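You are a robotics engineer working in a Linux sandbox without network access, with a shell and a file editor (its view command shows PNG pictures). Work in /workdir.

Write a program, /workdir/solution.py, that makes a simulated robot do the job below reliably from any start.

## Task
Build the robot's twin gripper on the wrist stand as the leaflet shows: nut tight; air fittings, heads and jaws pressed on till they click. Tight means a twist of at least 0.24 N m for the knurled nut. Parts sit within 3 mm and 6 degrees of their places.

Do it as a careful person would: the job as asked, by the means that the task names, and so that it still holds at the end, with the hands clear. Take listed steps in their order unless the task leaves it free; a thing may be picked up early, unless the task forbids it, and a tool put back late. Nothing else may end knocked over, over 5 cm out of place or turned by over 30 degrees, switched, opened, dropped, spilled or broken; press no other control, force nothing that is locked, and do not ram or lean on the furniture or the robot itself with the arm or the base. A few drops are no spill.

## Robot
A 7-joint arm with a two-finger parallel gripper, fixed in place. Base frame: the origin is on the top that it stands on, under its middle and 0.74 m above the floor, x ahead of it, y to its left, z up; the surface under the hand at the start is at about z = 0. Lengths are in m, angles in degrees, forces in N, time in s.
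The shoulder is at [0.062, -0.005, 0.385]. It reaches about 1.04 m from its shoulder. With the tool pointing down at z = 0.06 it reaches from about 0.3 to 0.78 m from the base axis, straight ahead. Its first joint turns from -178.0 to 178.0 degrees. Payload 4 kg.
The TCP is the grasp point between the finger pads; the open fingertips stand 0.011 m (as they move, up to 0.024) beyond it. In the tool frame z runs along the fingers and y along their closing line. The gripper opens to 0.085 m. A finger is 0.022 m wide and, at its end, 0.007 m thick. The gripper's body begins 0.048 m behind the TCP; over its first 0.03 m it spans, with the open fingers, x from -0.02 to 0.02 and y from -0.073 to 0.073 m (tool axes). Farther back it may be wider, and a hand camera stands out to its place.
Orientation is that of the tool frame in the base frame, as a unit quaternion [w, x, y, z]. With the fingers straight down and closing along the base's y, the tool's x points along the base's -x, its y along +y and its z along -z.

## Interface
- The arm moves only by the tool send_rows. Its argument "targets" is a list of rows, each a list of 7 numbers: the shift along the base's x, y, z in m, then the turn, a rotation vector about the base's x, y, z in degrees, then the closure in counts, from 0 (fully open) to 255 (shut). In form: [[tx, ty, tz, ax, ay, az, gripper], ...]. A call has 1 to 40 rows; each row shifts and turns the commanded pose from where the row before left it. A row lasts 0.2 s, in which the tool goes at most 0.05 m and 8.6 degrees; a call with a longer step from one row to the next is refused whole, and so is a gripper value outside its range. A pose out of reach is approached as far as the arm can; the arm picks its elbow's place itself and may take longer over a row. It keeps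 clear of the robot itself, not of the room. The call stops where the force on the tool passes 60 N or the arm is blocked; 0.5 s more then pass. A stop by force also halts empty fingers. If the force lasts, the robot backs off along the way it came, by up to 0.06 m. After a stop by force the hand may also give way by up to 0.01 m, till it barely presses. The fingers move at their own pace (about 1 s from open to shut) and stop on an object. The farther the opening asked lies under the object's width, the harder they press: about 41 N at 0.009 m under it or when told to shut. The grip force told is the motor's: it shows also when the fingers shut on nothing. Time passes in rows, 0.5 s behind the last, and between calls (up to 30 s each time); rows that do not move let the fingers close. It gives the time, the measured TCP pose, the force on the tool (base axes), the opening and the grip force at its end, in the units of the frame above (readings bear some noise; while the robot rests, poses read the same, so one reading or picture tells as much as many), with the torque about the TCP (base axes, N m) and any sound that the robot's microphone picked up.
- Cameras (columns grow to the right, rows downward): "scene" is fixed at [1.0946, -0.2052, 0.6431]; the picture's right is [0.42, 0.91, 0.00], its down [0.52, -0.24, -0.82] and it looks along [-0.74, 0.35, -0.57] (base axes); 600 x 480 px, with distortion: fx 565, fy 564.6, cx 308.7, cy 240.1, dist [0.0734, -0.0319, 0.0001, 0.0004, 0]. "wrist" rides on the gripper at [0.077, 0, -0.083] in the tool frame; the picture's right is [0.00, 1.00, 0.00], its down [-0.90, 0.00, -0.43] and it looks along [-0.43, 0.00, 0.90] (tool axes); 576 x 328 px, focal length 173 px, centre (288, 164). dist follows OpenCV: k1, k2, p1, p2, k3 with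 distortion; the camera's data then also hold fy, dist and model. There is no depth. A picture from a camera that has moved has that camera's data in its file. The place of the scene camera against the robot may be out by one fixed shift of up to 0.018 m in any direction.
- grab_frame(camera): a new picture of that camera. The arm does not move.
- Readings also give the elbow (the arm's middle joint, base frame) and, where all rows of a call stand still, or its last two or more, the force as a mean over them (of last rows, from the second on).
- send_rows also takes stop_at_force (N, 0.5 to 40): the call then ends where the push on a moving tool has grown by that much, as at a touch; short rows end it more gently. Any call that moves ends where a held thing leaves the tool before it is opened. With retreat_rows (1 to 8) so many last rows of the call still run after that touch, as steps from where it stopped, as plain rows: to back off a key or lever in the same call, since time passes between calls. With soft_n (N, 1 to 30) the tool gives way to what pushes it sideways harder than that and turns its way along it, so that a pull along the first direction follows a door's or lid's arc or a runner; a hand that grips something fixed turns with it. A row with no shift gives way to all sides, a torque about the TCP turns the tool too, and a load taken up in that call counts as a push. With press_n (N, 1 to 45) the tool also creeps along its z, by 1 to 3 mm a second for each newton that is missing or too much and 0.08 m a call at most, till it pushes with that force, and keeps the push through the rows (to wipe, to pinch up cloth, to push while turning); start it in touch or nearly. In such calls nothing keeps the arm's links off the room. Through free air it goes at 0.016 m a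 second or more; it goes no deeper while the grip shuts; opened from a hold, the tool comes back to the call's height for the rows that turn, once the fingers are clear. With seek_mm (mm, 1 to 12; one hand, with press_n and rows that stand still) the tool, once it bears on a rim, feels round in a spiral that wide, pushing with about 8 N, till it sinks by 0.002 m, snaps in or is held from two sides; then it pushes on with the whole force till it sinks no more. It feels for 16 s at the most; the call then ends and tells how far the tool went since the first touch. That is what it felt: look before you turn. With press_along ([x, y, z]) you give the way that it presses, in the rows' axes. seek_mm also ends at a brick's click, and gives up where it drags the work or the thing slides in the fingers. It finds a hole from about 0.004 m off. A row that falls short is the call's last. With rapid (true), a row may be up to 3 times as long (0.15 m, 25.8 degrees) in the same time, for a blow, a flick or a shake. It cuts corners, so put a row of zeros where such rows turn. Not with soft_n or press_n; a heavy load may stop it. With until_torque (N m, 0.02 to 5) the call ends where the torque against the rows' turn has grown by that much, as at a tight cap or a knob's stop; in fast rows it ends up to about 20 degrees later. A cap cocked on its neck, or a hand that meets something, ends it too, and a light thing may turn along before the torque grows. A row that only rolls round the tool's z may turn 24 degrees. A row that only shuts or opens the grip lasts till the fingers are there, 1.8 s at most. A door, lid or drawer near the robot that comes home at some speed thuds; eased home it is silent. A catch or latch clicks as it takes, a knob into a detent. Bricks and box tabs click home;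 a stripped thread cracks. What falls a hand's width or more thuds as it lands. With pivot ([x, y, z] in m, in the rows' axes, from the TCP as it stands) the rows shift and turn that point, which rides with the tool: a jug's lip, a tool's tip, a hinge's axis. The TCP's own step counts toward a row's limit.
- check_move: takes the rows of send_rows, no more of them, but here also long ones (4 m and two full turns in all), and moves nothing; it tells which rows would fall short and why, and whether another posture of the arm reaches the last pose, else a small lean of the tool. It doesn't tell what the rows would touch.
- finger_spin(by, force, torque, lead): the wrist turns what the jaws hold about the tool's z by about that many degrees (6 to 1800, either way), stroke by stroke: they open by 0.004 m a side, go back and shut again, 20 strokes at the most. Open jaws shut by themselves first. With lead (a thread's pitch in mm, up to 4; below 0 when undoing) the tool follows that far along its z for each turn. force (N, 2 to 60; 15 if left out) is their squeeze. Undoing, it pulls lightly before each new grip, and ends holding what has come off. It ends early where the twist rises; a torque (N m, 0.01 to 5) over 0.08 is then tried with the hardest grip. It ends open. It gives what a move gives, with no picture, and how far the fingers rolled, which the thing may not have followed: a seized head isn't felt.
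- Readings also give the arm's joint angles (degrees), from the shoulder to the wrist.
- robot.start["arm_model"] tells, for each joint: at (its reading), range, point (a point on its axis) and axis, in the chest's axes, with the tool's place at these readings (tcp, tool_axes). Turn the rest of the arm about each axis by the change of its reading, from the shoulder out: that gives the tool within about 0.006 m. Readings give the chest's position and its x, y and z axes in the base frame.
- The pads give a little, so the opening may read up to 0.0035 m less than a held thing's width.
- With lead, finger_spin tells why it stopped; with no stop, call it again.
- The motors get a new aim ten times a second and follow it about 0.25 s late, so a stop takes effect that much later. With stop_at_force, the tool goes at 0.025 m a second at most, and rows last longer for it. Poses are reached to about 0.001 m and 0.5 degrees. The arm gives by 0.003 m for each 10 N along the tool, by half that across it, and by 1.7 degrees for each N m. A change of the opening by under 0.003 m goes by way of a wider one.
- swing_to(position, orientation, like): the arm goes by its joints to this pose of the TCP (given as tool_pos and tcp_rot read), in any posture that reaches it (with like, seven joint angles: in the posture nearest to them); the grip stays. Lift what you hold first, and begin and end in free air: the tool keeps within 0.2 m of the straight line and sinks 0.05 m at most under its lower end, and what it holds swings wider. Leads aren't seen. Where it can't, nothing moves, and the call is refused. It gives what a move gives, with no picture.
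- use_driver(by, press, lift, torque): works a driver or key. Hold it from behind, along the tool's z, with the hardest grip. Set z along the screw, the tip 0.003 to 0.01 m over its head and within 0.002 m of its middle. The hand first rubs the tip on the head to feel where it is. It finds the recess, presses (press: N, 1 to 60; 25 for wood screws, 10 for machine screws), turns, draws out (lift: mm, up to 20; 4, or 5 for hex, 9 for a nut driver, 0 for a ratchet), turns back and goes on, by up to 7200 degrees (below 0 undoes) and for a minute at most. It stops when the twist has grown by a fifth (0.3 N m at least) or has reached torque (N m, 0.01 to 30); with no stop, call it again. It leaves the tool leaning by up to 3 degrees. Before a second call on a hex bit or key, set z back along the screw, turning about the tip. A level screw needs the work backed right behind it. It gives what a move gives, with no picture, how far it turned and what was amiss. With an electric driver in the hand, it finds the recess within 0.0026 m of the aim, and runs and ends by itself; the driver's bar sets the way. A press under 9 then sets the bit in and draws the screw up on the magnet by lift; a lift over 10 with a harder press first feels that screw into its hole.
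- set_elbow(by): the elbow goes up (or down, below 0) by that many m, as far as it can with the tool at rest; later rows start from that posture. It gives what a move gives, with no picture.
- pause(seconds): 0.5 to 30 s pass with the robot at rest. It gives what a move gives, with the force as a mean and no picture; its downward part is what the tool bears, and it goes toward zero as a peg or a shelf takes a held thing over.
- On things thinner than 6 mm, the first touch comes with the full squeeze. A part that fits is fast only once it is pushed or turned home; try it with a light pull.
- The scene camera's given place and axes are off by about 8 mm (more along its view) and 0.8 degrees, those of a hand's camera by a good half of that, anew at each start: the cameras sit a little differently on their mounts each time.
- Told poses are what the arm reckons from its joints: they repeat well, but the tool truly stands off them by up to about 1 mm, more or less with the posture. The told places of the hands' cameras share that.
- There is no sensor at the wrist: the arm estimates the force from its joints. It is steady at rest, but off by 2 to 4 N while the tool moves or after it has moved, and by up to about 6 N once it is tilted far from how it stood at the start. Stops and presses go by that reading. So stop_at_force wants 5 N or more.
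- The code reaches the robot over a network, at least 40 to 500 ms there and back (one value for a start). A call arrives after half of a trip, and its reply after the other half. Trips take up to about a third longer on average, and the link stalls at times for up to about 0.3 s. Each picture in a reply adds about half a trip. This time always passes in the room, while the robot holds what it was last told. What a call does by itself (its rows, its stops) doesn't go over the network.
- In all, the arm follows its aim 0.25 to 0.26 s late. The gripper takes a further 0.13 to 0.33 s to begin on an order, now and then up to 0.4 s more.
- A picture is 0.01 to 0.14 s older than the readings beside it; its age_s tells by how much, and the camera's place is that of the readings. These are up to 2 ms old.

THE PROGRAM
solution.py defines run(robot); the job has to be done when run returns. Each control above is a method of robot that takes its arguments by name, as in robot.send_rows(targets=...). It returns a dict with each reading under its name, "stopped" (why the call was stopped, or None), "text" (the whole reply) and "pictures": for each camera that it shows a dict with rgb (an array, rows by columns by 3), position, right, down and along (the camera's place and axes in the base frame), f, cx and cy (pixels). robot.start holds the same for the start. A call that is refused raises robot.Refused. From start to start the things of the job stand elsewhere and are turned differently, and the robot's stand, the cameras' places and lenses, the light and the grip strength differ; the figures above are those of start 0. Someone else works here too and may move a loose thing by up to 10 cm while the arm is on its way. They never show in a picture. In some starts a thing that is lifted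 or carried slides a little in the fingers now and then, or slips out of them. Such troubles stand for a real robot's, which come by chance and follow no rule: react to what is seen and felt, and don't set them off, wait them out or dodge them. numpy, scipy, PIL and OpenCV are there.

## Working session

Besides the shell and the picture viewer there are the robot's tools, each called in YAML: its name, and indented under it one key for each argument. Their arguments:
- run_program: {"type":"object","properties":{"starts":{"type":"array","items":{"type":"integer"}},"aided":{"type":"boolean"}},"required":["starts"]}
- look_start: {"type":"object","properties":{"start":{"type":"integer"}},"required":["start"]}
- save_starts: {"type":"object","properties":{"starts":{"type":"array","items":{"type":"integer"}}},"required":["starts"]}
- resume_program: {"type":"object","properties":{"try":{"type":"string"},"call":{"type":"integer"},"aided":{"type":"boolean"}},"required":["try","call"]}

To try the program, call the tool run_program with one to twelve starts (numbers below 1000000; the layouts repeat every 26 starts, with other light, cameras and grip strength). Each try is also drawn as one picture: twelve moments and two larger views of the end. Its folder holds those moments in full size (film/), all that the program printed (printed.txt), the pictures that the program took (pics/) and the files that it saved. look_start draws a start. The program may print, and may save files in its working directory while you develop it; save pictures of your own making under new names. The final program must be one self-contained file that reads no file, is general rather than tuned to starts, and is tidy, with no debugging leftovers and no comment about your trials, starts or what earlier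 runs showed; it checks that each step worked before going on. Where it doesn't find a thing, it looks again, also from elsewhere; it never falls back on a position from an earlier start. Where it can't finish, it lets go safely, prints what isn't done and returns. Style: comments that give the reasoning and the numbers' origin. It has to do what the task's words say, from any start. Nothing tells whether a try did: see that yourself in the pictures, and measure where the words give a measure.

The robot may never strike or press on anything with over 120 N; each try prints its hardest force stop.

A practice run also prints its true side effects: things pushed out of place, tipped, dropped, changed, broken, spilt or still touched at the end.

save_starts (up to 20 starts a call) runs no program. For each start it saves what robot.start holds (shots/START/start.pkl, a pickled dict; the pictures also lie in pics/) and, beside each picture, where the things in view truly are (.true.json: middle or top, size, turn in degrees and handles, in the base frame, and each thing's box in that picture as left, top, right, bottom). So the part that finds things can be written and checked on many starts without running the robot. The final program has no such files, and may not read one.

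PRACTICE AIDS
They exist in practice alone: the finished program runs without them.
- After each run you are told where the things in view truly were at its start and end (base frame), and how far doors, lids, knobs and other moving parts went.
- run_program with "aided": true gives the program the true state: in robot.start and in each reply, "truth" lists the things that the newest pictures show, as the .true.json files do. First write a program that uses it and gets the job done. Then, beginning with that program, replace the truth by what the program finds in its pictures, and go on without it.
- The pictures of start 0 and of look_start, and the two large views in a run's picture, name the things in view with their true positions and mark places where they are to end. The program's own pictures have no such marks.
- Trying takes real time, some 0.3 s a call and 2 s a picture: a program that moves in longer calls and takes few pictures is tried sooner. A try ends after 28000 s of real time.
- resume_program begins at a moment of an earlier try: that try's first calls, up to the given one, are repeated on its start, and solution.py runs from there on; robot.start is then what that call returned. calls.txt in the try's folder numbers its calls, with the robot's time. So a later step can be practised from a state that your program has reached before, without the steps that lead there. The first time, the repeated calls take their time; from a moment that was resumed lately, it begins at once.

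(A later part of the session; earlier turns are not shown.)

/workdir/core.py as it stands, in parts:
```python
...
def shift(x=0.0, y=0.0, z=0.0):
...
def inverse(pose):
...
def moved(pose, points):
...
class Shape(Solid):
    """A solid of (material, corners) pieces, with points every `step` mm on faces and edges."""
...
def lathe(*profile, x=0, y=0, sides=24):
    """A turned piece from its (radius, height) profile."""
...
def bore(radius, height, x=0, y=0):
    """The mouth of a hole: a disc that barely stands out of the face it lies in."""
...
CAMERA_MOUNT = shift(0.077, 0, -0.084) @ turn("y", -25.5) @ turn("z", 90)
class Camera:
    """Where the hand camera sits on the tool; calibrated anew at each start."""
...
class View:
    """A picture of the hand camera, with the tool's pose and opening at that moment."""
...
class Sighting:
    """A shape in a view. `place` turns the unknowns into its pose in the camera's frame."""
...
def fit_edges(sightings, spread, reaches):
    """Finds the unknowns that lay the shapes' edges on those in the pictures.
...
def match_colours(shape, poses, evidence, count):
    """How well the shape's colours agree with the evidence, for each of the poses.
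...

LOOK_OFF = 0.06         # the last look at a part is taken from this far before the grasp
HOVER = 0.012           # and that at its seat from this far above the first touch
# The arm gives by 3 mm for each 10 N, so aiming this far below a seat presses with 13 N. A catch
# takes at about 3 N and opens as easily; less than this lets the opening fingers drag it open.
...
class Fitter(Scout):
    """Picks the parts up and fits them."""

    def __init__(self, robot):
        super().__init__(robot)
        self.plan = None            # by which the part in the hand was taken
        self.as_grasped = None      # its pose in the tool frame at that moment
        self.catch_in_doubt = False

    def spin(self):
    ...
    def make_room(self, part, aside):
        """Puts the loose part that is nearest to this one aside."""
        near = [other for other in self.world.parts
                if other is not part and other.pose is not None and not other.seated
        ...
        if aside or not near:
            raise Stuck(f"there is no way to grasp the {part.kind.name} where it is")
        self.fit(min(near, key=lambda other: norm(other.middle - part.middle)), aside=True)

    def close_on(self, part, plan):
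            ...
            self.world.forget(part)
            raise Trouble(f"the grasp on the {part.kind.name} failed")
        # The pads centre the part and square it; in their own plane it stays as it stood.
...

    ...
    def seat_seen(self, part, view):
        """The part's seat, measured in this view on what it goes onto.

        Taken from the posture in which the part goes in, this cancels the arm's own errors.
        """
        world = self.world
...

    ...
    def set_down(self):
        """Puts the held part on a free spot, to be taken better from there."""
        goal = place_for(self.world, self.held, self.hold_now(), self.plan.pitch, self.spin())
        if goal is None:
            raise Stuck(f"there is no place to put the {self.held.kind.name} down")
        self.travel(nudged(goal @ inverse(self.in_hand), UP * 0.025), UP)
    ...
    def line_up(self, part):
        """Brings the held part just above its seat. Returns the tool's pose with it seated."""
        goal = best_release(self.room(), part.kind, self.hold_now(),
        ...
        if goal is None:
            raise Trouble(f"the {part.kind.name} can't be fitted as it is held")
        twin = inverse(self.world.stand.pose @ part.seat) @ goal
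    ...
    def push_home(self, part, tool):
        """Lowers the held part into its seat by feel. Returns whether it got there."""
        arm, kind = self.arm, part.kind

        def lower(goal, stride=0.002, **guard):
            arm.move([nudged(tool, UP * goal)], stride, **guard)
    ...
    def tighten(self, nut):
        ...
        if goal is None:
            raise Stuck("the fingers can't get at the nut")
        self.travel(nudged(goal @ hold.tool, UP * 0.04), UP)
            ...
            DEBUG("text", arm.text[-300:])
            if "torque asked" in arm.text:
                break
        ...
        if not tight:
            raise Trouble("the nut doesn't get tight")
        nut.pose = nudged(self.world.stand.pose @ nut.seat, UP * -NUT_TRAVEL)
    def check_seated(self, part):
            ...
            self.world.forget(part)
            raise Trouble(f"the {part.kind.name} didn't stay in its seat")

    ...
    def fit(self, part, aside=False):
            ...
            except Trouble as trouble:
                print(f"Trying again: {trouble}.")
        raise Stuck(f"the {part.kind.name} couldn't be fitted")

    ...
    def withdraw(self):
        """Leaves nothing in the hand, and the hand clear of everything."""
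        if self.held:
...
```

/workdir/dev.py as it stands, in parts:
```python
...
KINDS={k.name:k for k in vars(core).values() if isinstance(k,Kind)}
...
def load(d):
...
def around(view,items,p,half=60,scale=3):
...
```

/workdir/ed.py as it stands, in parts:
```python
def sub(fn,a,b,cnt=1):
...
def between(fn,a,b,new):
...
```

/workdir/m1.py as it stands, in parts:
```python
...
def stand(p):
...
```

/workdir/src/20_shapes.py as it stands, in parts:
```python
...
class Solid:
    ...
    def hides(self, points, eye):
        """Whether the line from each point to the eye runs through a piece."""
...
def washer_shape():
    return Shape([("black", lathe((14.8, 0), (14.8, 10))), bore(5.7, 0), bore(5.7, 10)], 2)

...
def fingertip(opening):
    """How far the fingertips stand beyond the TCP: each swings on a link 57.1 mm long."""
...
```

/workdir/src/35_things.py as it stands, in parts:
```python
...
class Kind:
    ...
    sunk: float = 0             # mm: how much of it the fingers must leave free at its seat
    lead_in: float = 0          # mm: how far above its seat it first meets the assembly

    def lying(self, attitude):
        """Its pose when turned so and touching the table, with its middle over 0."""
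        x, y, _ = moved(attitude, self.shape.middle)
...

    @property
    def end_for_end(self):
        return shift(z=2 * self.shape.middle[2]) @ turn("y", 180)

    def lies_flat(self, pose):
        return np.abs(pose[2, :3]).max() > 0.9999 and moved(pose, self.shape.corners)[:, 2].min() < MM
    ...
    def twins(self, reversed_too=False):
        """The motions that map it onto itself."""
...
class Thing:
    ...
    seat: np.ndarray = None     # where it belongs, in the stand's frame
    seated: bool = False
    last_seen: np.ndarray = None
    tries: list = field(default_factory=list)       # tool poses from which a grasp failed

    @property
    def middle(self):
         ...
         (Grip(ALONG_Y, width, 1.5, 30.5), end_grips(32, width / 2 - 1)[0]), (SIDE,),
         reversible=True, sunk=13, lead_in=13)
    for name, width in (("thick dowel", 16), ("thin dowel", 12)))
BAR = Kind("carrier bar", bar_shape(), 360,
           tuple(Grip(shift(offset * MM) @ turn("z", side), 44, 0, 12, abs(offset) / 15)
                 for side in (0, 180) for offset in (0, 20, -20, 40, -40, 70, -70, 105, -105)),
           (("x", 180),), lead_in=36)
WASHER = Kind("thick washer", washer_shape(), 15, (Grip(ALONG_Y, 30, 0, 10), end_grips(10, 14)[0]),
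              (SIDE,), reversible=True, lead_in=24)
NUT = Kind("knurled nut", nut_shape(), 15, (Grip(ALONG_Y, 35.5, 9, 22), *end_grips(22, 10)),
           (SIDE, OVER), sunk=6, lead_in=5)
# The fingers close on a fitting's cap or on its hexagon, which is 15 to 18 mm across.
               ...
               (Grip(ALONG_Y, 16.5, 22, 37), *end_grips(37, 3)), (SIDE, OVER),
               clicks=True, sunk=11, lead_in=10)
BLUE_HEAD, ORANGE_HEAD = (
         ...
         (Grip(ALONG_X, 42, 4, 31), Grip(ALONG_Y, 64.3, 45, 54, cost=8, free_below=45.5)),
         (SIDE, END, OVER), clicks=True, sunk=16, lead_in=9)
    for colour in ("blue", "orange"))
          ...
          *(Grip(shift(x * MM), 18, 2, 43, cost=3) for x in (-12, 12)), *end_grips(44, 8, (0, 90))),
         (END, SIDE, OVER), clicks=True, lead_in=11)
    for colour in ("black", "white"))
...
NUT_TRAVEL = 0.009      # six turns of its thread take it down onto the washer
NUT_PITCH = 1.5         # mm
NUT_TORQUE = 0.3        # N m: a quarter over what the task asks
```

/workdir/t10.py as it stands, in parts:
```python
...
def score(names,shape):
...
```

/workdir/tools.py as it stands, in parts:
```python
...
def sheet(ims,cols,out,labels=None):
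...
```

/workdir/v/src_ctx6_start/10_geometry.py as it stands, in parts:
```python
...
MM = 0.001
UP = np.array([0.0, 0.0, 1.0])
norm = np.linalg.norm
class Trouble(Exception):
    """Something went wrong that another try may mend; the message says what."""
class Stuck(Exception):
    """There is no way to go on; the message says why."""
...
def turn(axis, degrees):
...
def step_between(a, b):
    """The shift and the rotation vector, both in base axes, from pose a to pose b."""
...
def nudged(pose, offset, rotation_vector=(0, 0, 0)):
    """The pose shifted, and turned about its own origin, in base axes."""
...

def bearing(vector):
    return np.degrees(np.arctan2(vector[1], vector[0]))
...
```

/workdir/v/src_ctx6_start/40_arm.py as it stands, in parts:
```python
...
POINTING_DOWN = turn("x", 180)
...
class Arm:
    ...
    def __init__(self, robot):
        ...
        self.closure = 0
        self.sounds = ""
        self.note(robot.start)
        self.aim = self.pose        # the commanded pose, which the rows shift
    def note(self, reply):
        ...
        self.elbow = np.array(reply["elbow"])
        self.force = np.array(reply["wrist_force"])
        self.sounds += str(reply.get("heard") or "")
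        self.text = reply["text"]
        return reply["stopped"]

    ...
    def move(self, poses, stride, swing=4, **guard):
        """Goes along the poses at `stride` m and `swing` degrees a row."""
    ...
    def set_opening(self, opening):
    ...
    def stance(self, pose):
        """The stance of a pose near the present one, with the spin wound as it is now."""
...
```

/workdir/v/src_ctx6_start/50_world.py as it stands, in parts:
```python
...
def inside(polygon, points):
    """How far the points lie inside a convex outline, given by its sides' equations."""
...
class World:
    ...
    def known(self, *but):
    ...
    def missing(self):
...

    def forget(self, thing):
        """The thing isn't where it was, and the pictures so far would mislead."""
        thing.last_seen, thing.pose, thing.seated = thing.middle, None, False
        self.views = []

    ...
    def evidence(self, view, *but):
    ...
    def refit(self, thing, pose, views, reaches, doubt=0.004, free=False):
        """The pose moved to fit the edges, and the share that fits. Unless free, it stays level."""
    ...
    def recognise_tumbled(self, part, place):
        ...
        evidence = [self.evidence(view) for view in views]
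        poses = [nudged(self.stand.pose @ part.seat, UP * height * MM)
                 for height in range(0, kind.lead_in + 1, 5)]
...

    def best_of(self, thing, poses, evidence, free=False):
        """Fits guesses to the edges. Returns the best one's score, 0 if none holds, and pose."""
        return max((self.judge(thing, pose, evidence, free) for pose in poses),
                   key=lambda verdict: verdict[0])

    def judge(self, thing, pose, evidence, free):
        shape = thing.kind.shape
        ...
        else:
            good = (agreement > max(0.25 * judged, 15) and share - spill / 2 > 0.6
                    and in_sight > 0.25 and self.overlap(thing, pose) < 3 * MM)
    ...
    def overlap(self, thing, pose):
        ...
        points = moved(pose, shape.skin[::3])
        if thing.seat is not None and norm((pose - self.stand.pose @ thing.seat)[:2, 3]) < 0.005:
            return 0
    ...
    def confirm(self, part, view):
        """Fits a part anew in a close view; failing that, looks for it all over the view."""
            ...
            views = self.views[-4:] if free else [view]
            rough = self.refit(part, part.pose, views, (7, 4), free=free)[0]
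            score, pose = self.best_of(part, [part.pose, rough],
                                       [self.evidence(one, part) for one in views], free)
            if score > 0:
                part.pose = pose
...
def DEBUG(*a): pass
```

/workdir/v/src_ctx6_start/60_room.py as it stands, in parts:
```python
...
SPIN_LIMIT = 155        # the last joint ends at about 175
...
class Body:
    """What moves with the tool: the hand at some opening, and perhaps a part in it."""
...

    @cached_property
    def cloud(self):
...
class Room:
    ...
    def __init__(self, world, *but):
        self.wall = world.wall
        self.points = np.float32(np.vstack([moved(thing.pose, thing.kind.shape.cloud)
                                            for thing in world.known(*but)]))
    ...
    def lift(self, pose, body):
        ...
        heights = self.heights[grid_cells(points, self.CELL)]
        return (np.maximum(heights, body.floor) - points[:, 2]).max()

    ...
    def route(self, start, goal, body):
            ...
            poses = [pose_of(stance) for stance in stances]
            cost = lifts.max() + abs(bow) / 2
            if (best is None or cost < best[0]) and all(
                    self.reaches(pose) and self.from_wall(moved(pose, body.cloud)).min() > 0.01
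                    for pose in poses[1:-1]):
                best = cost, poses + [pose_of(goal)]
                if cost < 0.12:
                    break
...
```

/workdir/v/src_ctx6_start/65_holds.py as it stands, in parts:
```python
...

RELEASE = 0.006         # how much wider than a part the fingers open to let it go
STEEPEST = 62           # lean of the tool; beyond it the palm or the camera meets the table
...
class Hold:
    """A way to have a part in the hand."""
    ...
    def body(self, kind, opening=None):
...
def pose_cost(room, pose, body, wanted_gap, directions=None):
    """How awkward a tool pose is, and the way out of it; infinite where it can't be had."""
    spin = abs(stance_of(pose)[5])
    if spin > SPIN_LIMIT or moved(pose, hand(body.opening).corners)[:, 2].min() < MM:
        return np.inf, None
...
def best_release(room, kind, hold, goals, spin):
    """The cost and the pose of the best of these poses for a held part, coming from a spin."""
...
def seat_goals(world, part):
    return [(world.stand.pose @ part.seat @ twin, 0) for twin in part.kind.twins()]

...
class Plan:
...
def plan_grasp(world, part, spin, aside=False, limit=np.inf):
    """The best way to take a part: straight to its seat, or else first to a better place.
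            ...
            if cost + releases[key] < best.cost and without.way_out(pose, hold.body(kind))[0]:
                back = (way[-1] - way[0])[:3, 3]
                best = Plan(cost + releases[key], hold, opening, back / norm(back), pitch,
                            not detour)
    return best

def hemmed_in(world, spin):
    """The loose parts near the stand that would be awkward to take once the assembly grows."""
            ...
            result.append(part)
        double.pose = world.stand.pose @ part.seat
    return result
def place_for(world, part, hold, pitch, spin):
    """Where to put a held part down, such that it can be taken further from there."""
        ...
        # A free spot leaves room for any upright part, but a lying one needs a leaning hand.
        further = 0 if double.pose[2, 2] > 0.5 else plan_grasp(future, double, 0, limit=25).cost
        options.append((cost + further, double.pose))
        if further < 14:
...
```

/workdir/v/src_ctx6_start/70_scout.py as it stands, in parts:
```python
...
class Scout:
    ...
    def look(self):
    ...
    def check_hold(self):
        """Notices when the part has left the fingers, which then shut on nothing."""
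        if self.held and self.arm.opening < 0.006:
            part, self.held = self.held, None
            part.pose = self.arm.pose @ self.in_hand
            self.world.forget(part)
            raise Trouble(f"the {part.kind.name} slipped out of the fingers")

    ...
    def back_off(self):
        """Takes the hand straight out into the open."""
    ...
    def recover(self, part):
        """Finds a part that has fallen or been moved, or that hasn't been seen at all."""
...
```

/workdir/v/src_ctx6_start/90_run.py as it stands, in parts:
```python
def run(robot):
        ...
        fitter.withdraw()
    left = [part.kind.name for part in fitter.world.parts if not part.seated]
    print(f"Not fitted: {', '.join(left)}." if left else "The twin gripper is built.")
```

```bash
cd /workdir; export OMP_NUM_THREADS=1; cat > t14.py <<'E'
from dev import *
import sys
D=pickle.load(open('v/helds.pkl','rb'))
ims=[];lab=[]
for a in sys.argv[1:]:
    r,i=a.split(':'); x=next(x for x in D if x['run'].endswith(r) and x['i']==int(i))
    c=Camera(); c.mount=x['mount']; v=View(x['l']['pic'],c,x['l']['pose'],x['l']['width']); k=KINDS[x['name']]
    P=v.tool@x['grasped']; m=moved(P,k.shape.middle)
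    print(a,'open',x['l']['width'],'truth in tool',(moved(inverse(v.tool),np.array(x['t']['centre']))*1000).round(1),'grasped',(moved(x['grasped'],k.shape.middle)*1000).round(1),x['t'])
    ims.append(around(v,[(k.shape,P)],m,36,5)); lab.append(a)
sheet(ims,4,'v/a.png',lab)
E
python t14.py 149:43 154:41 151:39 155:28; grep -B4 -A8 "held v43" runs/020_start149/log.txt | cut -c1-220;  grep -B4 -A1 "held v41" runs/020_start154/log.txt | cut -c1-220
```

```text
149:43 open 0.0149 truth in tool [-2.3  0.6 27.6] grasped [-3.6  0.  26.8] {'name': 'air fitting', 'centre': [0.564, 0.196, 0.102], 'size': [0.018, 0.015, 0.037], 'yaw': 59.0, 'tilt': 1, 'foot_top_z': [0.084, 0.121]}
154:41 open 0.0152 truth in tool [-5.1  0.3 26.1] grasped [-7.2  0.  25. ] {'name': 'air fitting', 'centre': [0.565, 0.195, 0.102], 'size': [0.018, 0.015, 0.037], 'yaw': -47.0, 'tilt': 5, 'foot_top_z': [0.083, 0.122]}
151:39 open 0.0157 truth in tool [ 0.7 -0.3 25.2] grasped [ 2.1  0.  24.1] {'name': 'air fitting', 'centre': [0.305, 0.04, 0.101], 'size': [0.018, 0.015, 0.037], 'yaw': 115.0, 'tilt': 2, 'foot_top_z': [0.082, 0.119]}
155:28 open 0.0155 truth in tool [-0.9 -0.3 23.4] grasped [-0.6  0.  23.7] {'name': 'air fitting', 'centre': [0.662, 0.205, 0.102], 'size': [0.018, 0.015, 0.037], 'yaw': 57.0, 'tilt': 0, 'foot_top_z': [0.084, 0.121]}
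[212 628s] push [ 0.1 -0.  -0.5] aim [ 0.  0. -4.] F [-0.3 -2.2  8.9] snap 0.0
[216 633s] STEP air fitting cpu 80
[219 639s] confirm v42 air fitting [824.2 145.6   0. ] moved [ 1.1 -2.1  0. ] err (array([ 0.2, -0.5, -0.4]), 0) cost 1.3 lean 15 spin -11 seat True w16.5 off0 pitch 0
[222 645s] closed 14.9 None F [-2.3 -1.1  4. ]
[225 651s] held v43 [5.5 0.2 0.1] 0.59 slid [5.5 0.2 0.1] 0.28 0.59 err before (array([-1.6,  0.2,  0.4]), 0)
[225 651s] seat v43 [ 0.1 -0.1 -0.1 -0.1] 0.82 held err (array([-1.8,  0.2, -5.2]), 0)
[227 653s] held v44 [ 6.3  0.5 -0.5] 0.63 slid [ 6.3  0.5 -0.5] 0.32 0.63 err before (array([-2.2,  0.2, -5.3]), 0)
[227 653s] seat v44 [-0.1 -0.7 -0.1 -0.2] 0.8 held err (array([-2.6,  0.1, -6. ]), 0)
[229 658s] push [0.1 0.4 3.8] aim [0. 0. 3.] F [0.4 0.3 3.9] snap 14.9
[230 660s] push [0.6 0.6 3.4] aim [ 0.  0. -4.] F [-4.1 -1.4 16.4] snap 14.9
[233 663s] height v45 [-0.5 -0.7 -0.6] 0.79 err (array([-0.1,  0.5, -1.5]), 0)
[233 663s] STEP blue gripper head cpu 80
[239 673s] confirm v46 blue gripper head [493.3  14.7   0.1] moved [-0.2 -0.2  0. ] err (array([ 0.1,  0.5, -0.5]), 0.1) cost 2.3 lean 5 spin 70 seat True w42 off0 pitch 0
[198 633s] height v39 [-0.1  0.6 -0.8] 0.71 err (array([ 0.1,  0.1, -0.5]), 0)
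[198 633s] STEP air fitting cpu 75
[203 643s] confirm v40 air fitting [878.5 240.9   0. ] moved [1.4 0.1 0. ] err (array([ 0.9,  1. , -0.4]), 0) cost 3.6 lean 30 spin 1 seat True w16.5 off0 pitch 0
[206 650s] closed 15.2 None F [0.8 0.  2.5]
[209 656s] held v41 [ 4.4 -2.7 -8.5] 0.85 slid [ 4.4 -2.7 -8.5] 0.24 0.85 err before (array([-2.4, -0.3, -0.1]), 0)
[209 656s] seat v41 [-0.5  0.3 -0.4  0.4] 0.8 held err (array([-1.6, -0.2, -4.2]), 0)
```

View /workdir/v/a.png

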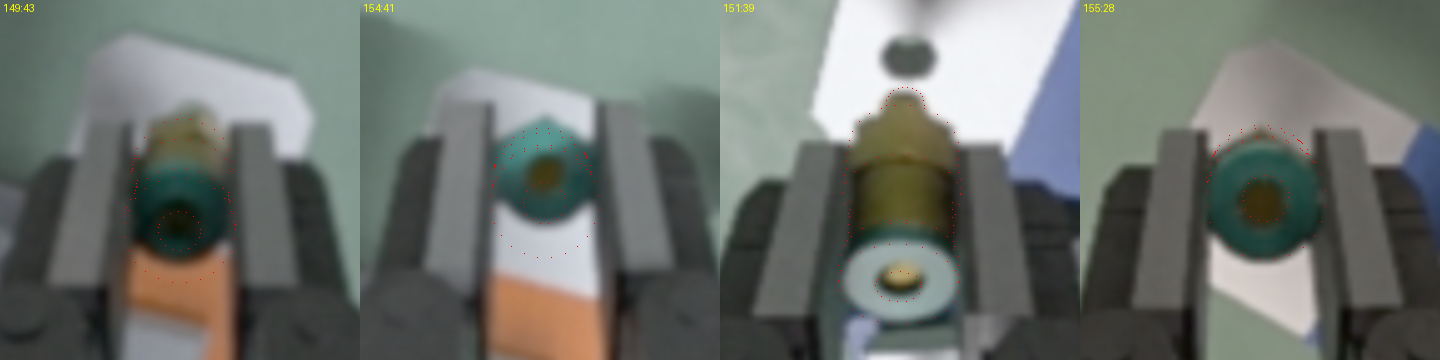

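```bash
cd /workdir; export OMP_NUM_THREADS=1; python t14.py 154:29 149:31 152:22 155:20 153:130 153:132 151:25 153:17 | cut -c1-110
```

```text
154:29 open 0.03 truth in tool [-0.3  0.7 20.7] grasped [-0.1  0.  20.6] {'name': 'thick washer', 'centre': [0
149:31 open 0.03 truth in tool [-0.3 -0.4 19.8] grasped [-0.2  0.  20.3] {'name': 'thick washer', 'centre': [0
152:22 open 0.03 truth in tool [-1.1  0.2 20.8] grasped [-0.6  0.  20.9] {'name': 'thick washer', 'centre': [0
155:20 open 0.03 truth in tool [-0.6 -0.3 20.1] grasped [-0.   0.  20.8] {'name': 'thick washer', 'centre': [0
153:130 open 0.0299 truth in tool [-0.4  0.4 21. ] grasped [-0.1  0.  20.6] {'name': 'thick washer', 'centre':Traceback (most recent call last):
  File "/workdir/t14.py", line 6, in <module>
    r,i=a.split(':'); x=next(x for x in D if x['run'].endswith(r) and x['i']==int(i))
                        ~~~~^^^^^^^^^^^^^^^^^^^^^^^^^^^^^^^^^^^^^^^^^^^^^^^^^^^^^^^^^
StopIteration
```

View /workdir/v/a.png

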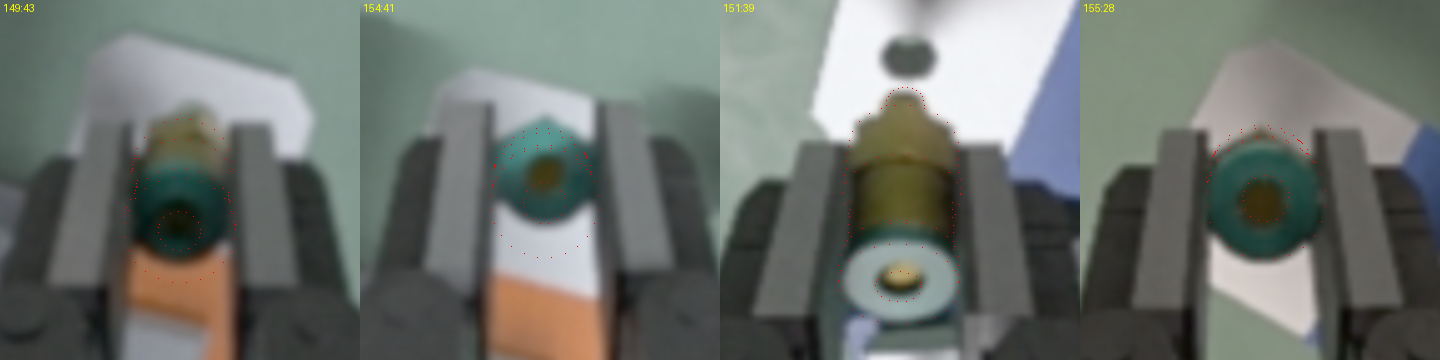

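```bash
cd /workdir; export OMP_NUM_THREADS=1; python t14.py 154:29 149:31 152:22 155:20 153:130 151:25 153:17 151:28 >/dev/null
```

```text
(no output)
```

View /workdir/v/a.png

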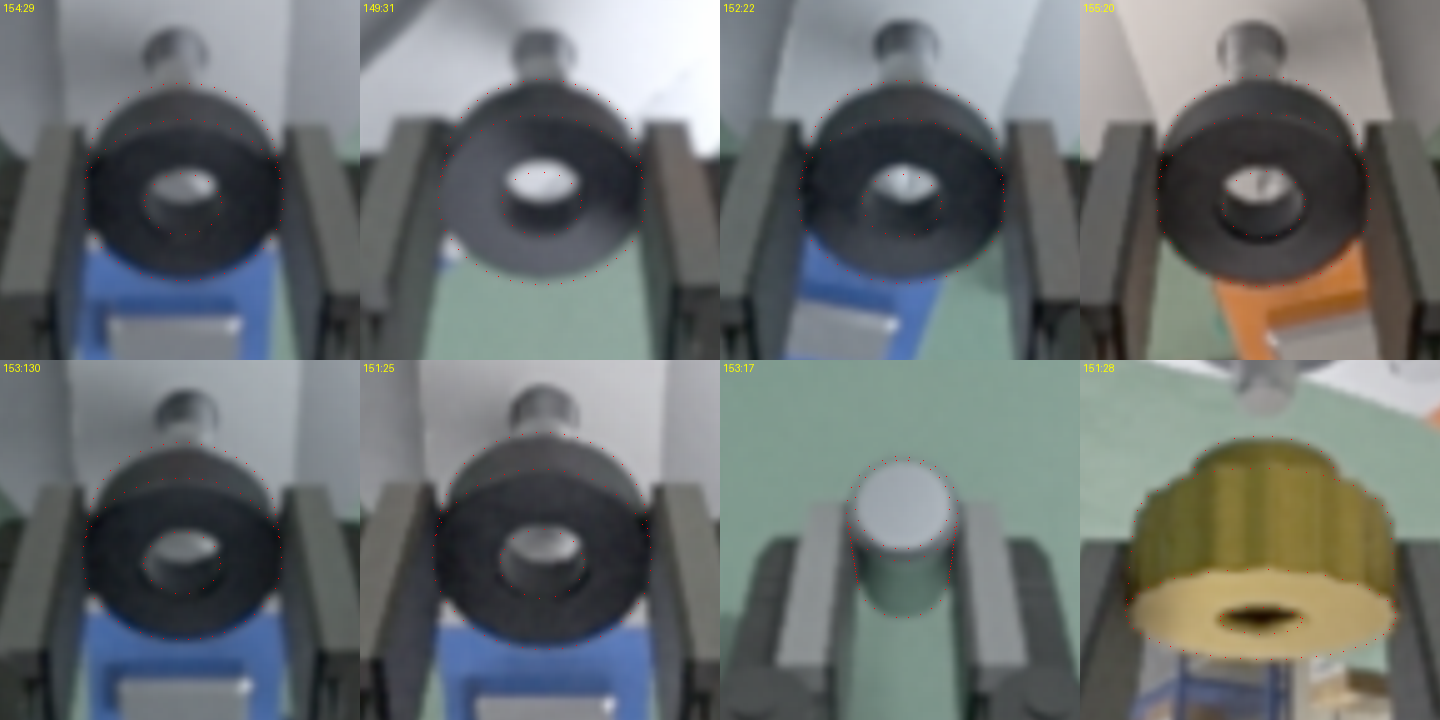

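```bash
cd /workdir; export OMP_NUM_THREADS=1; cat > t15.py <<'E'
from t10 import *
import t10
seen=set(); D2=[]
for x in D:
    k=(x['run'],x['name'],tuple(np.round(x['t']['centre'],2)))
    if k not in seen and not x['run'].endswith('150'): seen.add(k); D2.append(x)
t10.D[:]=D2
H=[x for x in pickle.load(open('v/helds.pkl','rb')) if x['name']=='thick washer']
for x in H:
    c=Camera(); c.mount=x['mount']; x['v']=View(x['l']['pic'],c,x['l']['pose'],x['l']['width'])
for c in (0,.5,1):
  for R in (14.3,14.5,14.7,14.9):
    for r in (5.5,6):
        sh=Shape([("black", lathe((R-c, 0), (R,c+.001),(R,10-c-.001),(R-c, 10))), bore(r, 0), bore(r, 10)], 2)
        s=score(['thick washer'],sh)
        h=[fit_edges([Sighting(x['v'],sh,lambda u:inverse(x['mount'])@shift(*u)@x['grasped'],[])],[.0005,.0003,.0003],(2,1.5))[1] for x in H]
        print(c,R,r,s.mean().round(2),np.mean(h).round(2),end=' | ')
  print()
E
python t15.py
```

```text
0 14.3 5.5 0.84 0.75 | 0 14.3 6 0.84 0.8 | 0 14.5 5.5 0.89 0.8 | 0 14.5 6 0.87 0.84 | 0 14.7 5.5 0.89 0.78 | 0 14.7 6 0.89 0.82 | 0 14.9 5.5 0.89 0.68 | 0 14.9 6 0.88 0.72 | 
0.5 14.3 5.5 0.68 0.62 | 0.5 14.3 6 0.68 0.65 | 0.5 14.5 5.5 0.78 0.73 | 0.5 14.5 6 0.77 0.77 | 0.5 14.7 5.5 0.83 0.75 | 0.5 14.7 6 0.83 0.79 | 0.5 14.9 5.5 0.87 0.77 | 0.5 14.9 6 0.86 0.81 | 
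1 14.3 5.5 0.54 0.43 | 1 14.3 6 0.53 0.44 | 1 14.5 5.5 0.62 0.53 | 1 14.5 6 0.61 0.55 | 1 14.7 5.5 0.71 0.63 | 1 14.7 6 0.7 0.67 | 1 14.9 5.5 0.74 0.7 | 1 14.9 6 0.74 0.73 | 
```

```bash
cd /workdir; grep -h "grab_frame" runs/020_*/log.txt | head -3; grep -h "left the tool" runs/020_*/log.txt | cut -c1-200 | head -4
cat > src/80_fitter.py <<'E'
# ------------------------------------------------------------------- the job

LOOK_OFF = 0.06         # the last look at a part is taken from this far before the grasp
HOVER = 0.012           # and that at its seat from this far above the first touch
# The arm gives by 3 mm for each 10 N, so aiming this far below a seat presses with 13 N. A catch
# takes at about 3 N and opens as easily; less than this lets the opening fingers drag it open.
PRELOAD = 0.004
FELT_WITHIN = 0.0025    # the task allows 3 mm, and a touch tells a height to about 1 mm


class Fitter(Scout):
    """Picks the parts up and fits them."""

    def __init__(self, robot):
        super().__init__(robot)
        self.plan = None            # by which the part in the hand was taken
        self.as_grasped = None      # its pose in the tool frame at that moment
        self.down_at_grasp = None   # in the tool frame

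    def spin(self):
        return self.arm.stance(self.arm.aim)[5]

    def take(self, part, aside):
        """Grasps a part, if a last look from close by finds it where it was."""
        world = self.world
        plan, planned_at = plan_grasp(world, part, self.spin(), aside), part.pose
        if plan.hold is None:
            self.make_room(part, aside)
            raise Trouble(f"the {part.kind.name} was hemmed in")
        relative = plan.hold.frame @ plan.hold.tool
        self.arm.set_opening(plan.opening)
        self.travel(nudged(part.pose @ relative, plan.way_in * LOOK_OFF), plan.way_in)
        world.confirm(part, self.look())
        DEBUG("confirm", part, planned_at, plan)
        if part.pose is None or not alike(planned_at @ relative, part.pose @ relative, 0.005, 6):
            raise Trouble(f"the {part.kind.name} isn't where it was seen")
        self.close_on(part, plan)

    def make_room(self, part, aside):
        """Puts the loose part that is nearest to this one aside."""
        near = [other for other in self.world.parts
                if other is not part and other.pose is not None and not other.seated
                and norm(other.middle - part.middle) < other.kind.shape.radius + 0.12]
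        if aside or not near:
            raise Stuck(f"there is no way to grasp the {part.kind.name} where it is")
        self.fit(min(near, key=lambda other: norm(other.middle - part.middle)), aside=True)

    def close_on(self, part, plan):
        arm, hold = self.arm, plan.hold
        grasp = part.pose @ hold.frame @ hold.tool
        arm.move([nudged(grasp, plan.way_in * LOOK_OFF * 0.8)], 0.01)
        stopped = arm.move([grasp], 0.005, stop_at_force=10)
        if not stopped:
            arm.set_opening(0)
        DEBUG("closed", part, stopped)
        # The pads give, so the opening reads up to 3.5 mm less than the width.
        if stopped or not -3.7 < arm.opening / MM - hold.grip.width < 2.5:
            part.tries.append(grasp)
            arm.set_opening(plan.opening)
            arm.move([nudged(grasp, plan.way_in * LOOK_OFF)], 0.01)
            self.world.forget(part)
            raise Trouble(f"the grasp on the {part.kind.name} failed")
        # The pads centre the part and square it; in their own plane it stays as it stood.
        seen = inverse(arm.pose) @ part.pose @ hold.frame
        frame = inverse(hold.tool)
        frame = turn("y", bearing(frame[::2, 2]) - bearing(seen[::2, 2])) @ frame
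        frame[:3, 3] = seen[:3, 3] * [1, 0, 1]
        self.held, self.plan, self.down_at_grasp = part, plan, -arm.pose[2, :3]
        self.in_hand = self.as_grasped = frame @ inverse(hold.frame)
        self.world.views, part.tries = [], []
        # A hexagon can roll along the pads. With the part still down, one view tells how far.
        view = self.view()
        fits = [self.match_held(view, self.down_at_grasp, (0, along * MM, 0), (0.0003, MM, 1.5))
                for along in (0, -2, 2)]
        self.in_hand = self.as_grasped = max(fits, key=lambda fit: fit[0])[1]
        DEBUG("grasped", part, max(fits, key=lambda fit: fit[0]))

    def match_held(self, view, down, start, spread):
        """Fits the held part's motion between the pads: down, level, and a turn.

        Returns the share of its edges that fit, less a little for a great motion, and its pose.
        """
        down = down * [1, 0, 1] / norm(down[::2])
        pads = shift(z=fingertip(view.opening) - 0.01)
        back = inverse(self.world.camera.mount)

        def in_hand(motion):
            offset = down * motion[0] + np.cross(down, [0, 1, 0]) * motion[1]
            return shift(*offset) @ pads @ turn("y", motion[2]) @ inverse(pads) @ self.as_grasped

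        sighting = Sighting(view, self.held.kind.shape, lambda x: back @ in_hand(x + start), [])
        unknowns, share = fit_edges([sighting], spread, (4, 2.5, 1.5))
        motion = unknowns + start
        return share - np.abs(motion) @ (3, 20, 0.006), in_hand(motion), motion, share

    def refit_held(self, view):
        """Sees whether the part has slid or turned in the fingers since it was grasped."""
        downs = [-self.arm.pose[2, :3], self.down_at_grasp]
        still = self.match_held(view, downs[0], (0, 0, 0), (0.0005, 0.0003, 0.5))
        # One view hardly tells a distance, so it counts that a part can only slide down.
        starts = [(slide * MM, 0, 0) for slide in range(0, 31, 3)] + [
            (slide * MM, 0, degrees) for slide in (0, 4, 8) for degrees in (-16, -8, 8, 16)]
        slid = max((self.match_held(view, down, start, (0.002, 0.0003 + start[0] / 20, 3))
                    for down in downs[:1 + (downs[0] @ downs[1] < 0.97)] for start in starts),
                   key=lambda fit: fit[0])
        # With more freedom a fit always meets some more edges.
        self.in_hand = (slid if slid[0] > still[0] + 0.12 else still)[1]
        DEBUG("held", self.held, still, slid)
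        self.held.pose = self.arm.pose @ self.in_hand

    def let_go(self, pose):
        """Opens the fingers and takes the hand away from the part, which stays at this pose."""
        self.held.pose, self.held = pose, None
        self.arm.set_opening(max(self.arm.opening, self.plan.hold.grip.width * MM) + RELEASE)
        self.back_off()

    def hold_now(self):
        frame = self.plan.hold.frame
        return Hold(self.plan.hold.grip, frame, inverse(self.in_hand @ frame), 0)

    def set_down(self):
        """Puts the held part on a free spot, to be taken better from there."""
        goal = place_for(self.world, self.held, self.hold_now(), self.plan.pitch, self.spin())
        if goal is None:
            # It has turned too far in the fingers to be put down straight.
            self.in_hand = self.as_grasped
            goal = place_for(self.world, self.held, self.plan.hold, self.plan.pitch, self.spin())
        if goal is None:
            raise Stuck(f"there is no place to put the {self.held.kind.name} down")
        self.travel(nudged(goal @ inverse(self.in_hand), UP * 0.025), UP)
        expected = self.in_hand
        self.refit_held(self.view())
        tool = goal @ inverse(self.in_hand)
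        if pose_cost(self.room(), tool, Body(self.arm.opening), 0.003, [UP])[1] is None:
            tool = goal @ inverse(expected)
        self.arm.move([nudged(tool, UP * 0.02)], 0.006, 3)
        self.arm.move([nudged(tool, UP * -0.008)], 0.003, stop_at_force=8)
        self.check_hold()
        DEBUG("push", self.held, tool)
        self.let_go(goal)

    def seat_seen(self, part, view):
        """The part's seat, measured in this view on what it goes onto.

        Taken from the posture in which the part goes in, this cancels the arm's own errors.
        """
        world = self.world
        base, seat = world.base_of(part), world.seat_of(part)

        def motion(x):
            return seat @ shift(*x[:3]) @ turn("z", x[3]) @ inverse(seat)

        sightings = world.sightings(base, [view], lambda x: motion(x) @ base.pose)
        unknowns, share = fit_edges(sightings, (0.0015, 0.0015, 0.0007, 0.7), (4, 2.5, 1.5))
        DEBUG("seat", part, unknowns, share)
        return motion(unknowns) @ seat

    def line_up(self, part):
        """Brings the held part just above its seat. Returns the tool's pose with it seated."""
        above = UP * (part.kind.lead_in * MM + HOVER)
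        for _ in range(3):
            goal = best_release(self.room(), part.kind, self.hold_now(),
                                seat_goals(self.world, part), self.spin())[1]
            if goal is None:
                raise Trouble(f"the {part.kind.name} can't be fitted as it is held")
            self.travel(nudged(goal @ inverse(self.in_hand), above), UP)
            view = self.view()
            self.refit_held(view)
            # If it has slid further than this, the hand is brought into line anew.
            if alike(self.held.pose, nudged(goal, above), 0.005, 3):
                break
        twin = inverse(self.world.seat_of(part)) @ goal
        return self.seat_seen(part, view) @ twin @ inverse(self.in_hand)

    def push_home(self, part, tool):
        """Lowers the held part into its seat by feel.

        Returns how far above its seat it was felt to end, or None if it didn't go in.
        """
        arm, kind = self.arm, part.kind

        def lower(goal, stride=0.002, **guard):
            arm.move([nudged(tool, UP * goal)], stride, **guard)
            self.check_hold()
            DEBUG("push", part, tool)
            return (arm.pose - tool)[2, 3]

        arm.sounds = ""
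        lower(kind.lead_in * MM + 0.004, 0.004, stop_at_force=10)
        for force in (10, 15):
            # After a stop by force the hand gives way, which would pull a catch open again.
            # So for a part that clicks, the guarded moves end above the catch.
            height = lower(0.003 if kind.clicks else -PRELOAD, stop_at_force=force)
            if height < min(0.6 * kind.lead_in, 8) * MM or "snap" in arm.sounds:
                break
            # A chamfer pushes the hand toward the hole.
            aside = np.clip((arm.pose - arm.aim)[:3, 3] * [1.5, 1.5, 0], -0.002, 0.002)
            tool = nudged(tool, aside)
            lower(height + 0.002)
        else:
            return None
        if not kind.clicks:
            return height
        height = lower(min(height - PRELOAD, 0) - PRELOAD * (height < PRELOAD))
        # The arm's give tells the push: it is kept up after the click, and doubled if none came.
        give = PRELOAD * (1 if "snap" in arm.sounds else 2)
        if (arm.pose - arm.aim)[2, 3] < 0.7 * give:
            height = lower(max(height - give, -0.01))
        return 0 if "snap" in arm.sounds else height if abs(height) < FELT_WITHIN else None

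    def insert(self, part):
        """Puts the held part in its seat. Returns whether that felt and sounded right."""
        arm, kind = self.arm, part.kind
        # What is least sure is where it sits along the pads, so later tries go to either side.
        for aside in (0, 0, 0.0015, -0.0015):
            tool = self.line_up(part)
            height = self.push_home(part, nudged(tool, np.cross(tool[:3, 1], UP) * aside))
            if height is not None:
                part.seated = True
                self.let_go(self.world.seat_of(part))
                clicked = "snap" in arm.sounds and "pop" not in arm.sounds
                return abs(height) < FELT_WITHIN and (clicked or not kind.clicks)
            arm.move([nudged(tool, UP * (kind.lead_in * MM + HOVER))], 0.004)
            self.check_hold()
        raise Trouble(f"the {kind.name} won't go into its seat")

    def tighten(self, nut):
        """Runs the nut down its thread till it is tight. Returns whether it went the whole way."""
        arm, grip = self.arm, NUT.grips[0]
        # The fingertips start level with the knurl's lower edge, and follow it down.
        hold = Hold(grip, np.eye(4), shift(z=grip.low * MM + fingertip(grip.width * MM))
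                    @ POINTING_DOWN, 0)
        arm.set_opening(grip.width * MM + 0.016)
        goal = best_release(self.room(), NUT, hold, seat_goals(self.world, nut), 0)[1]
        if goal is None:
            raise Stuck("the fingers can't get at the nut")
        self.travel(nudged(goal @ hold.tool, UP * 0.04), UP)
        twin = inverse(self.world.seat_of(nut)) @ goal
        tool = self.seat_seen(nut, self.view()) @ twin @ hold.tool
        arm.move([nudged(tool, UP * 0.02), tool], 0.005, stop_at_force=10)
        # A call turns it by about 1000 degrees, so three should do.
        for _ in range(4):
            arm.note(self.robot.finger_spin(by=1800, force=15, torque=NUT_TORQUE, lead=NUT_PITCH))
            arm.aim = arm.pose
            DEBUG("push", nut, tool)
            if tight := "torque asked" in arm.text:
                break
        travel = (tool - arm.pose)[2, 3]
        arm.set_opening(grip.width * MM + 0.016)
        self.back_off()
        if not tight:
            self.world.forget(nut)
            raise Trouble("the nut doesn't get tight")
        nut.pose = nudged(self.world.seat_of(nut), UP * -NUT_TRAVEL)
        return abs(travel - NUT_TRAVEL) < FELT_WITHIN

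    def looks_seated(self, part):
        """Whether a picture shows a fitted part in its seat."""
        view, pose = self.view(), part.pose
        fits = [fit_edges(self.world.sightings(part, [view],
                                               lambda x: nudged(pose, x + UP * raised)),
                          (0.001, 0.001, 0.002), (3, 2, 1.5)) + (raised,)
                for raised in np.arange(0, part.kind.lead_in + 5, 4) * MM]
        unknowns, share, raised = max(fits, key=lambda fit: fit[1] - 10 * fit[2])
        DEBUG("height", part, unknowns + UP * raised, share)
        # One view gives the height to some 3 mm, and mostly meets over 0.65 of the edges.
        return share > 0.55 and abs(unknowns[2] + raised) < 0.005

    def press(self, part):
        """Presses a part home with the fingertips. Returns whether they met it at its height."""
        arm, room, opening = self.arm, self.room(), part.kind.straddle * MM
        riders = [other for other in self.world.parts if other.seated and other.base is part.kind]
        top = part.pose[2, 3] + part.kind.top * MM
        if part.kind.clicks and riders:
            top = riders[0].pose[2, 3] + riders[0].kind.top * MM
        # Closing across the bar, the hand is slim beside what stands on it.
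        tools = [shift(*part.pose[:2, 3], top + fingertip(opening)) @ POINTING_DOWN
                 @ turn("z", side - bearing(self.world.stand.pose[:, 0])) for side in (0, 180)]
        tool = min(tools, key=lambda tool: pose_cost(room, nudged(tool, UP * 0.025),
                                                     Body(opening), 0.003, [UP])[0])
        arm.set_opening(opening)
        self.travel(nudged(tool, UP * 0.025), UP)
        if not arm.move([nudged(tool, UP * 0.003)], 0.003, stop_at_force=12):
            arm.move([nudged(tool, UP * -1.5 * PRELOAD)], 0.002)
        height = (arm.pose - tool)[2, 3]
        DEBUG("pressed", part, tool)
        arm.move([nudged(tool, UP * 0.025)], 0.006)
        self.back_off()
        return abs(height) < FELT_WITHIN

    def find(self, part):
        """Looks for a lost part, which may have stayed in its seat or fallen into it."""
        self.recover(part)
        found, seat = part.pose, self.world.seat_of(part)
        if any(alike(found, seat @ twin, 0.008, 15) for twin in part.kind.twins(reversed_too=True)):
            part.pose = seat
            part.seated = self.world.is_next(part) and self.press(part)
            part.pose = seat if part.seated else found

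    def fit(self, part, aside=False):
        """Does a step of the leaflet, or only puts a part aside; after a mishap it tries again."""
        while part.attempts < 16:
            part.attempts += 1
            try:
                if self.held:
                    self.set_down()
                if part.pose is None:
                    self.find(part)
                sure = True
                if not part.seated:
                    self.take(part, aside)
                    if not self.plan.to_seat:
                        self.set_down()
                        if aside:
                            return
                        continue
                    sure = self.insert(part)
                if part.kind is NUT:
                    sure = self.tighten(part)
                if (sure and self.looks_seated(part)) or self.press(part):
                    part.done = True
                    return
                self.world.forget(part)
                raise Trouble(f"the {part.kind.name} didn't stay in its seat")
            except Trouble as trouble:
                print(f"Trying again: {trouble}.")
        raise Stuck(f"the {part.kind.name} couldn't be fitted")

    def assemble(self):
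        """Does the leaflet's steps in their order."""
        for part in self.world.parts:
            if part.done:
                continue
            DEBUG("step", part)
            for other in hemmed_in(self.world, self.spin()) if part.kind is BAR else ():
                with contextlib.suppress(Stuck):
                    self.fit(other, aside=True)
            self.fit(part)
        # If any catch was heard to open, all are pressed once more: the heads by their jaws.
        for part in self.world.parts if self.arm.heard_a_pop else ():
            if part.kind.clicks and part.base is BAR and not self.press(part):
                self.world.forget(part)
                self.fit(part)

    def withdraw(self):
        """Leaves nothing in the hand, and the hand clear of everything."""
        if self.held:
            with contextlib.suppress(Trouble, Stuck):
                self.set_down()
        if self.held:
            # With no free spot to be had, it goes straight down till it rests on something.
            self.arm.move([nudged(self.arm.aim, UP * -self.arm.aim[2, 3])], 0.005, stop_at_force=8)
            self.let_go(self.arm.pose @ self.in_hand)
        if self.world.wall is not None:
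            self.back_off()


E
python - <<'E'
from ed import *
sub('80_fitter.py','''        height = lower(min(height - PRELOAD, 0) - PRELOAD * (height < PRELOAD))
''','''        height = lower(height - PRELOAD if "snap" in arm.sounds else -PRELOAD)
''')
sub('20_shapes.py','lathe((14.8, 0), (14.8, 10))), bore(5.7, 0), bore(5.7, 10)]','lathe((14.6, 0), (14.6, 10))), bore(6, 0), bore(6, 10)]')
sub('10_geometry.py','''def bearing(''','''def alike(a, b, distance, degrees):
    """Whether two poses are within this distance and this angle of each other."""
    offset, rotation = step_between(a, b)
    return norm(offset) < distance and norm(rotation) < degrees


def bearing(''')
sub('35_things.py','''    lead_in: float = 0          # mm: how far above its seat it first meets the assembly
''','''    lead_in: float = 0          # mm: how far above its seat it first meets the assembly
    top: float = 0              # mm: the height at which the fingertips can press on it
    straddle: float = 0         # mm: their opening for that, to clear the stud or span the tenons
''')
sub('35_things.py','''    seated: bool = False
''','''    seated: bool = False
    done: bool = False          # seated, fast and checked
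    attempts: int = 0
''')
sub('35_things.py','reversible=True, sunk=13, lead_in=13)','reversible=True, sunk=13, lead_in=13, top=32)')
sub('35_things.py','(("x", 180),), lead_in=36)','(("x", 180),), lead_in=36, top=12, straddle=18)')
sub('35_things.py','reversible=True, lead_in=24)','reversible=True, lead_in=24, top=10, straddle=18)')
sub('35_things.py','sunk=6, lead_in=5)','sunk=6, lead_in=5, top=22, straddle=18)')
sub('35_things.py','sunk=11, lead_in=10)','sunk=11, lead_in=10, top=37)')
sub('35_things.py','sunk=16, lead_in=9)','sunk=16, lead_in=9, top=55, straddle=49)')
sub('35_things.py','clicks=True, lead_in=11)','clicks=True, lead_in=11, top=44)')
sub('40_arm.py','''        self.sounds = ""
''','''        self.sounds, self.heard_a_pop = "", False      # a catch snaps shut and pops open
''')
sub('40_arm.py','''        self.text = reply["text"]
''','''        self.heard_a_pop |= "pop" in self.sounds
        self.text = reply["text"]
''')
sub('40_arm.py','''        self.force = np.array(reply["wrist_force"])
''','''        self.force = np.array(reply["wrist_force"])  # DEV
''')
sub('50_world.py','''    def forget(self, thing):
        """The thing isn't where it was, and the pictures so far would mislead."""
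        thing.last_seen, thing.pose, thing.seated = thing.middle, None, False
''','''    def seat_of(self, part):
        return self.stand.pose @ part.seat

    def base_of(self, part):
        return next(thing for thing in self.things if thing.kind is part.base)

    def is_next(self, part):
        """Whether all the steps before this part's are done."""
        return all(other.done for other in self.parts[:self.parts.index(part)])

    def forget(self, thing):
        """The thing isn't where it was, and the pictures so far would mislead."""
        thing.last_seen, thing.pose = thing.middle, None
        thing.seated = thing.done = False
''')
sub('50_world.py','nudged(self.stand.pose @ part.seat, UP','nudged(self.seat_of(part), UP')
sub('50_world.py','(pose - self.stand.pose @ thing.seat)','(pose - self.seat_of(thing))')
sub('50_world.py','''    def best_of(self, thing, poses, evidence, free=False):
        """Fits guesses to the edges. Returns the best one's score, 0 if none holds, and pose."""
        return max((self.judge(thing, pose, evidence, free) for pose in poses),
                   key=lambda verdict: verdict[0])

    def judge(self, thing, pose, evidence, free):''','''    def best_of(self, thing, poses, evidence, free=False, least_share=0.6):
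        """Fits guesses to the edges. Returns the best one's score, 0 if none holds, and pose."""
        return max((self.judge(thing, pose, evidence, free, least_share) for pose in poses),
                   key=lambda verdict: verdict[0])

    def judge(self, thing, pose, evidence, free, least_share):''')
sub('50_world.py','share - spill / 2 > 0.6','share - spill / 2 > least_share')
sub('50_world.py','''            rough = self.refit(part, part.pose, views, (7, 4), free=free)[0]
            score, pose = self.best_of(part, [part.pose, rough],
                                       [self.evidence(one, part) for one in views], free)
''','''            evidence = [self.evidence(one, part) for one in views]
            _, judged, facing = match_colours(part.kind.shape, part.pose[None], evidence[-1:], 300)
            if judged < 0.3 * facing:
                return      # it is hidden from here, so the grasp has to tell
            rough = self.refit(part, part.pose, views, (7, 4), free=free)[0]
            # Where it is expected, it needn't show as many edges as it takes to find it.
            score, pose = self.best_of(part, [part.pose, rough], evidence, free, least_share=0.4)
''')
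sub('65_holds.py','''    return [(world.stand.pose @ part.seat @ twin, 0) for twin in part.kind.twins()]''','''    return [(world.seat_of(part) @ twin, 0) for twin in part.kind.twins(reversed_too=True)]''')
sub('65_holds.py','double.pose = world.stand.pose @ part.seat','double.pose = world.seat_of(part)')
sub('65_holds.py','''    if spin > SPIN_LIMIT or moved(''','''    if spin > SPIN_LIMIT or pose[2, 2] > 0 or moved(''')
sub('65_holds.py','''        further = 0 if double.pose[2, 2] > 0.5 else plan_grasp(future, double, 0, limit=25).cost
''','''        upright = part.kind.is_upright(double.pose)
        further = 0 if upright else plan_grasp(future, double, 0, limit=25).cost
''')
sub('35_things.py','''    def lies_flat(''','''    def is_upright(self, pose):
        return (abs(pose[2, 2]) if self.reversible else pose[2, 2]) > 0.5

    def lies_flat(''')
sub('65_holds.py','''                back = (way[-1] - way[0])[:3, 3]
                best = Plan(cost + releases[key], hold, opening, back / norm(back), pitch,
                            not detour)
''','''                back = (way[-1] - way[0])[:3, 3] / norm((way[-1] - way[0])[:3, 3])
                eye = (nudged(pose, back * LOOK_OFF) @ CAMERA_MOUNT)[:3, 3]
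                cost += releases[key] + 2 * world.hides(part, eye)
                if cost < best.cost:
                    best = Plan(cost, hold, opening, back, pitch, not detour)
''')
sub('80_fitter.py','''LOOK_OFF = 0.06         # the last look at a part is taken from this far before the grasp
HOVER = 0.012           # and that at its seat from this far above the first touch
''','''HOVER = 0.012           # the last look at a seat is taken from this far above the first touch
''')
sub('65_holds.py','''RELEASE = 0.006 ''','''LOOK_OFF = 0.06         # the last look at a part is taken from this far before the grasp
RELEASE = 0.006 ''')
sub('50_world.py','''    def forget(self, thing):''','''    def hides(self, part, eye):
        """Whether anything is between a part and the eye."""
        return any(other.kind.shape.hides(moved(inverse(other.pose), part.middle[None]),
                                          moved(inverse(other.pose), eye))[0]
                   for other in self.known(part))

    def forget(self, thing):''')
sub('70_scout.py','''        if self.held and self.arm.opening < 0.006:
            part, self.held = self.held, None
            part.pose = self.arm.pose @ self.in_hand
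            self.world.forget(part)
''','''        if self.held and (self.arm.opening < 0.006 or "left the tool" in self.arm.text):
            part, self.held = self.held, None
            part.pose = self.arm.pose @ self.in_hand
            self.world.forget(part)
            # Till they are opened, the robot would stop any move on account of it.
            self.arm.set_opening(self.arm.opening + RELEASE)
''')
# low carrying, and over the table
between('60_room.py','''    @property
    def floor(self):''','''    @cached_property''','')
sub('60_room.py','''        self.wall = world.wall
''','''        self.wall, self.table = world.wall, world.table
        # The hand travels over any loose part (55 mm), even one that has been moved. But where
        # the whole table is known, a part is carried low, so that it can't fall far.
        self.floors = 0.075, 0.065 if world.missing() else 0.03
''')
sub('60_room.py','np.maximum(heights, body.floor)','np.maximum(heights, self.floors[body.load is not None])')
sub('60_room.py','''            cost = lifts.max() + abs(bow) / 2
''','''            cost = lifts.max() + abs(bow) / 2
            if body.load is not None:
                # A part is kept well over the table.
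                inland = inside(self.table, np.array(poses)[:, :3, 3])
                cost += 5 * max(min(inland[0], inland[-1], 0.15) - inland.min(), 0)
''')
sub('90_run.py','if not part.seated]','if not part.done]')
E
sed -n 1,200p src/90_run.py
```

```text
[44 91s]   * send_rows {} stopped in row 21: the held thing left the tool; the commanded pose is now the measured one thud
[335 850s]   * send_rows {} stopped in row 8: the held thing left the tool; the commanded pose is now the measured one None
[163 478s]   * send_rows {} stopped in row 17: the held thing left the tool; the commanded pose is now the measured one None
[275 651s]   * send_rows {} stopped in row 10: the held thing left the tool; the commanded pose is now the measured one None
def run(robot):
    fitter = Fitter(robot)
    try:
        fitter.survey()
        fitter.assemble()
    except (Trouble, Stuck, robot.Refused) as reason:
        print(f"Giving up: {reason}.")
    with contextlib.suppress(Trouble, robot.Refused):
        fitter.withdraw()
    left = [part.kind.name for part in fitter.world.parts if not part.done]
    print(f"Not fitted: {', '.join(left)}." if left else "The twin gripper is built.")
```

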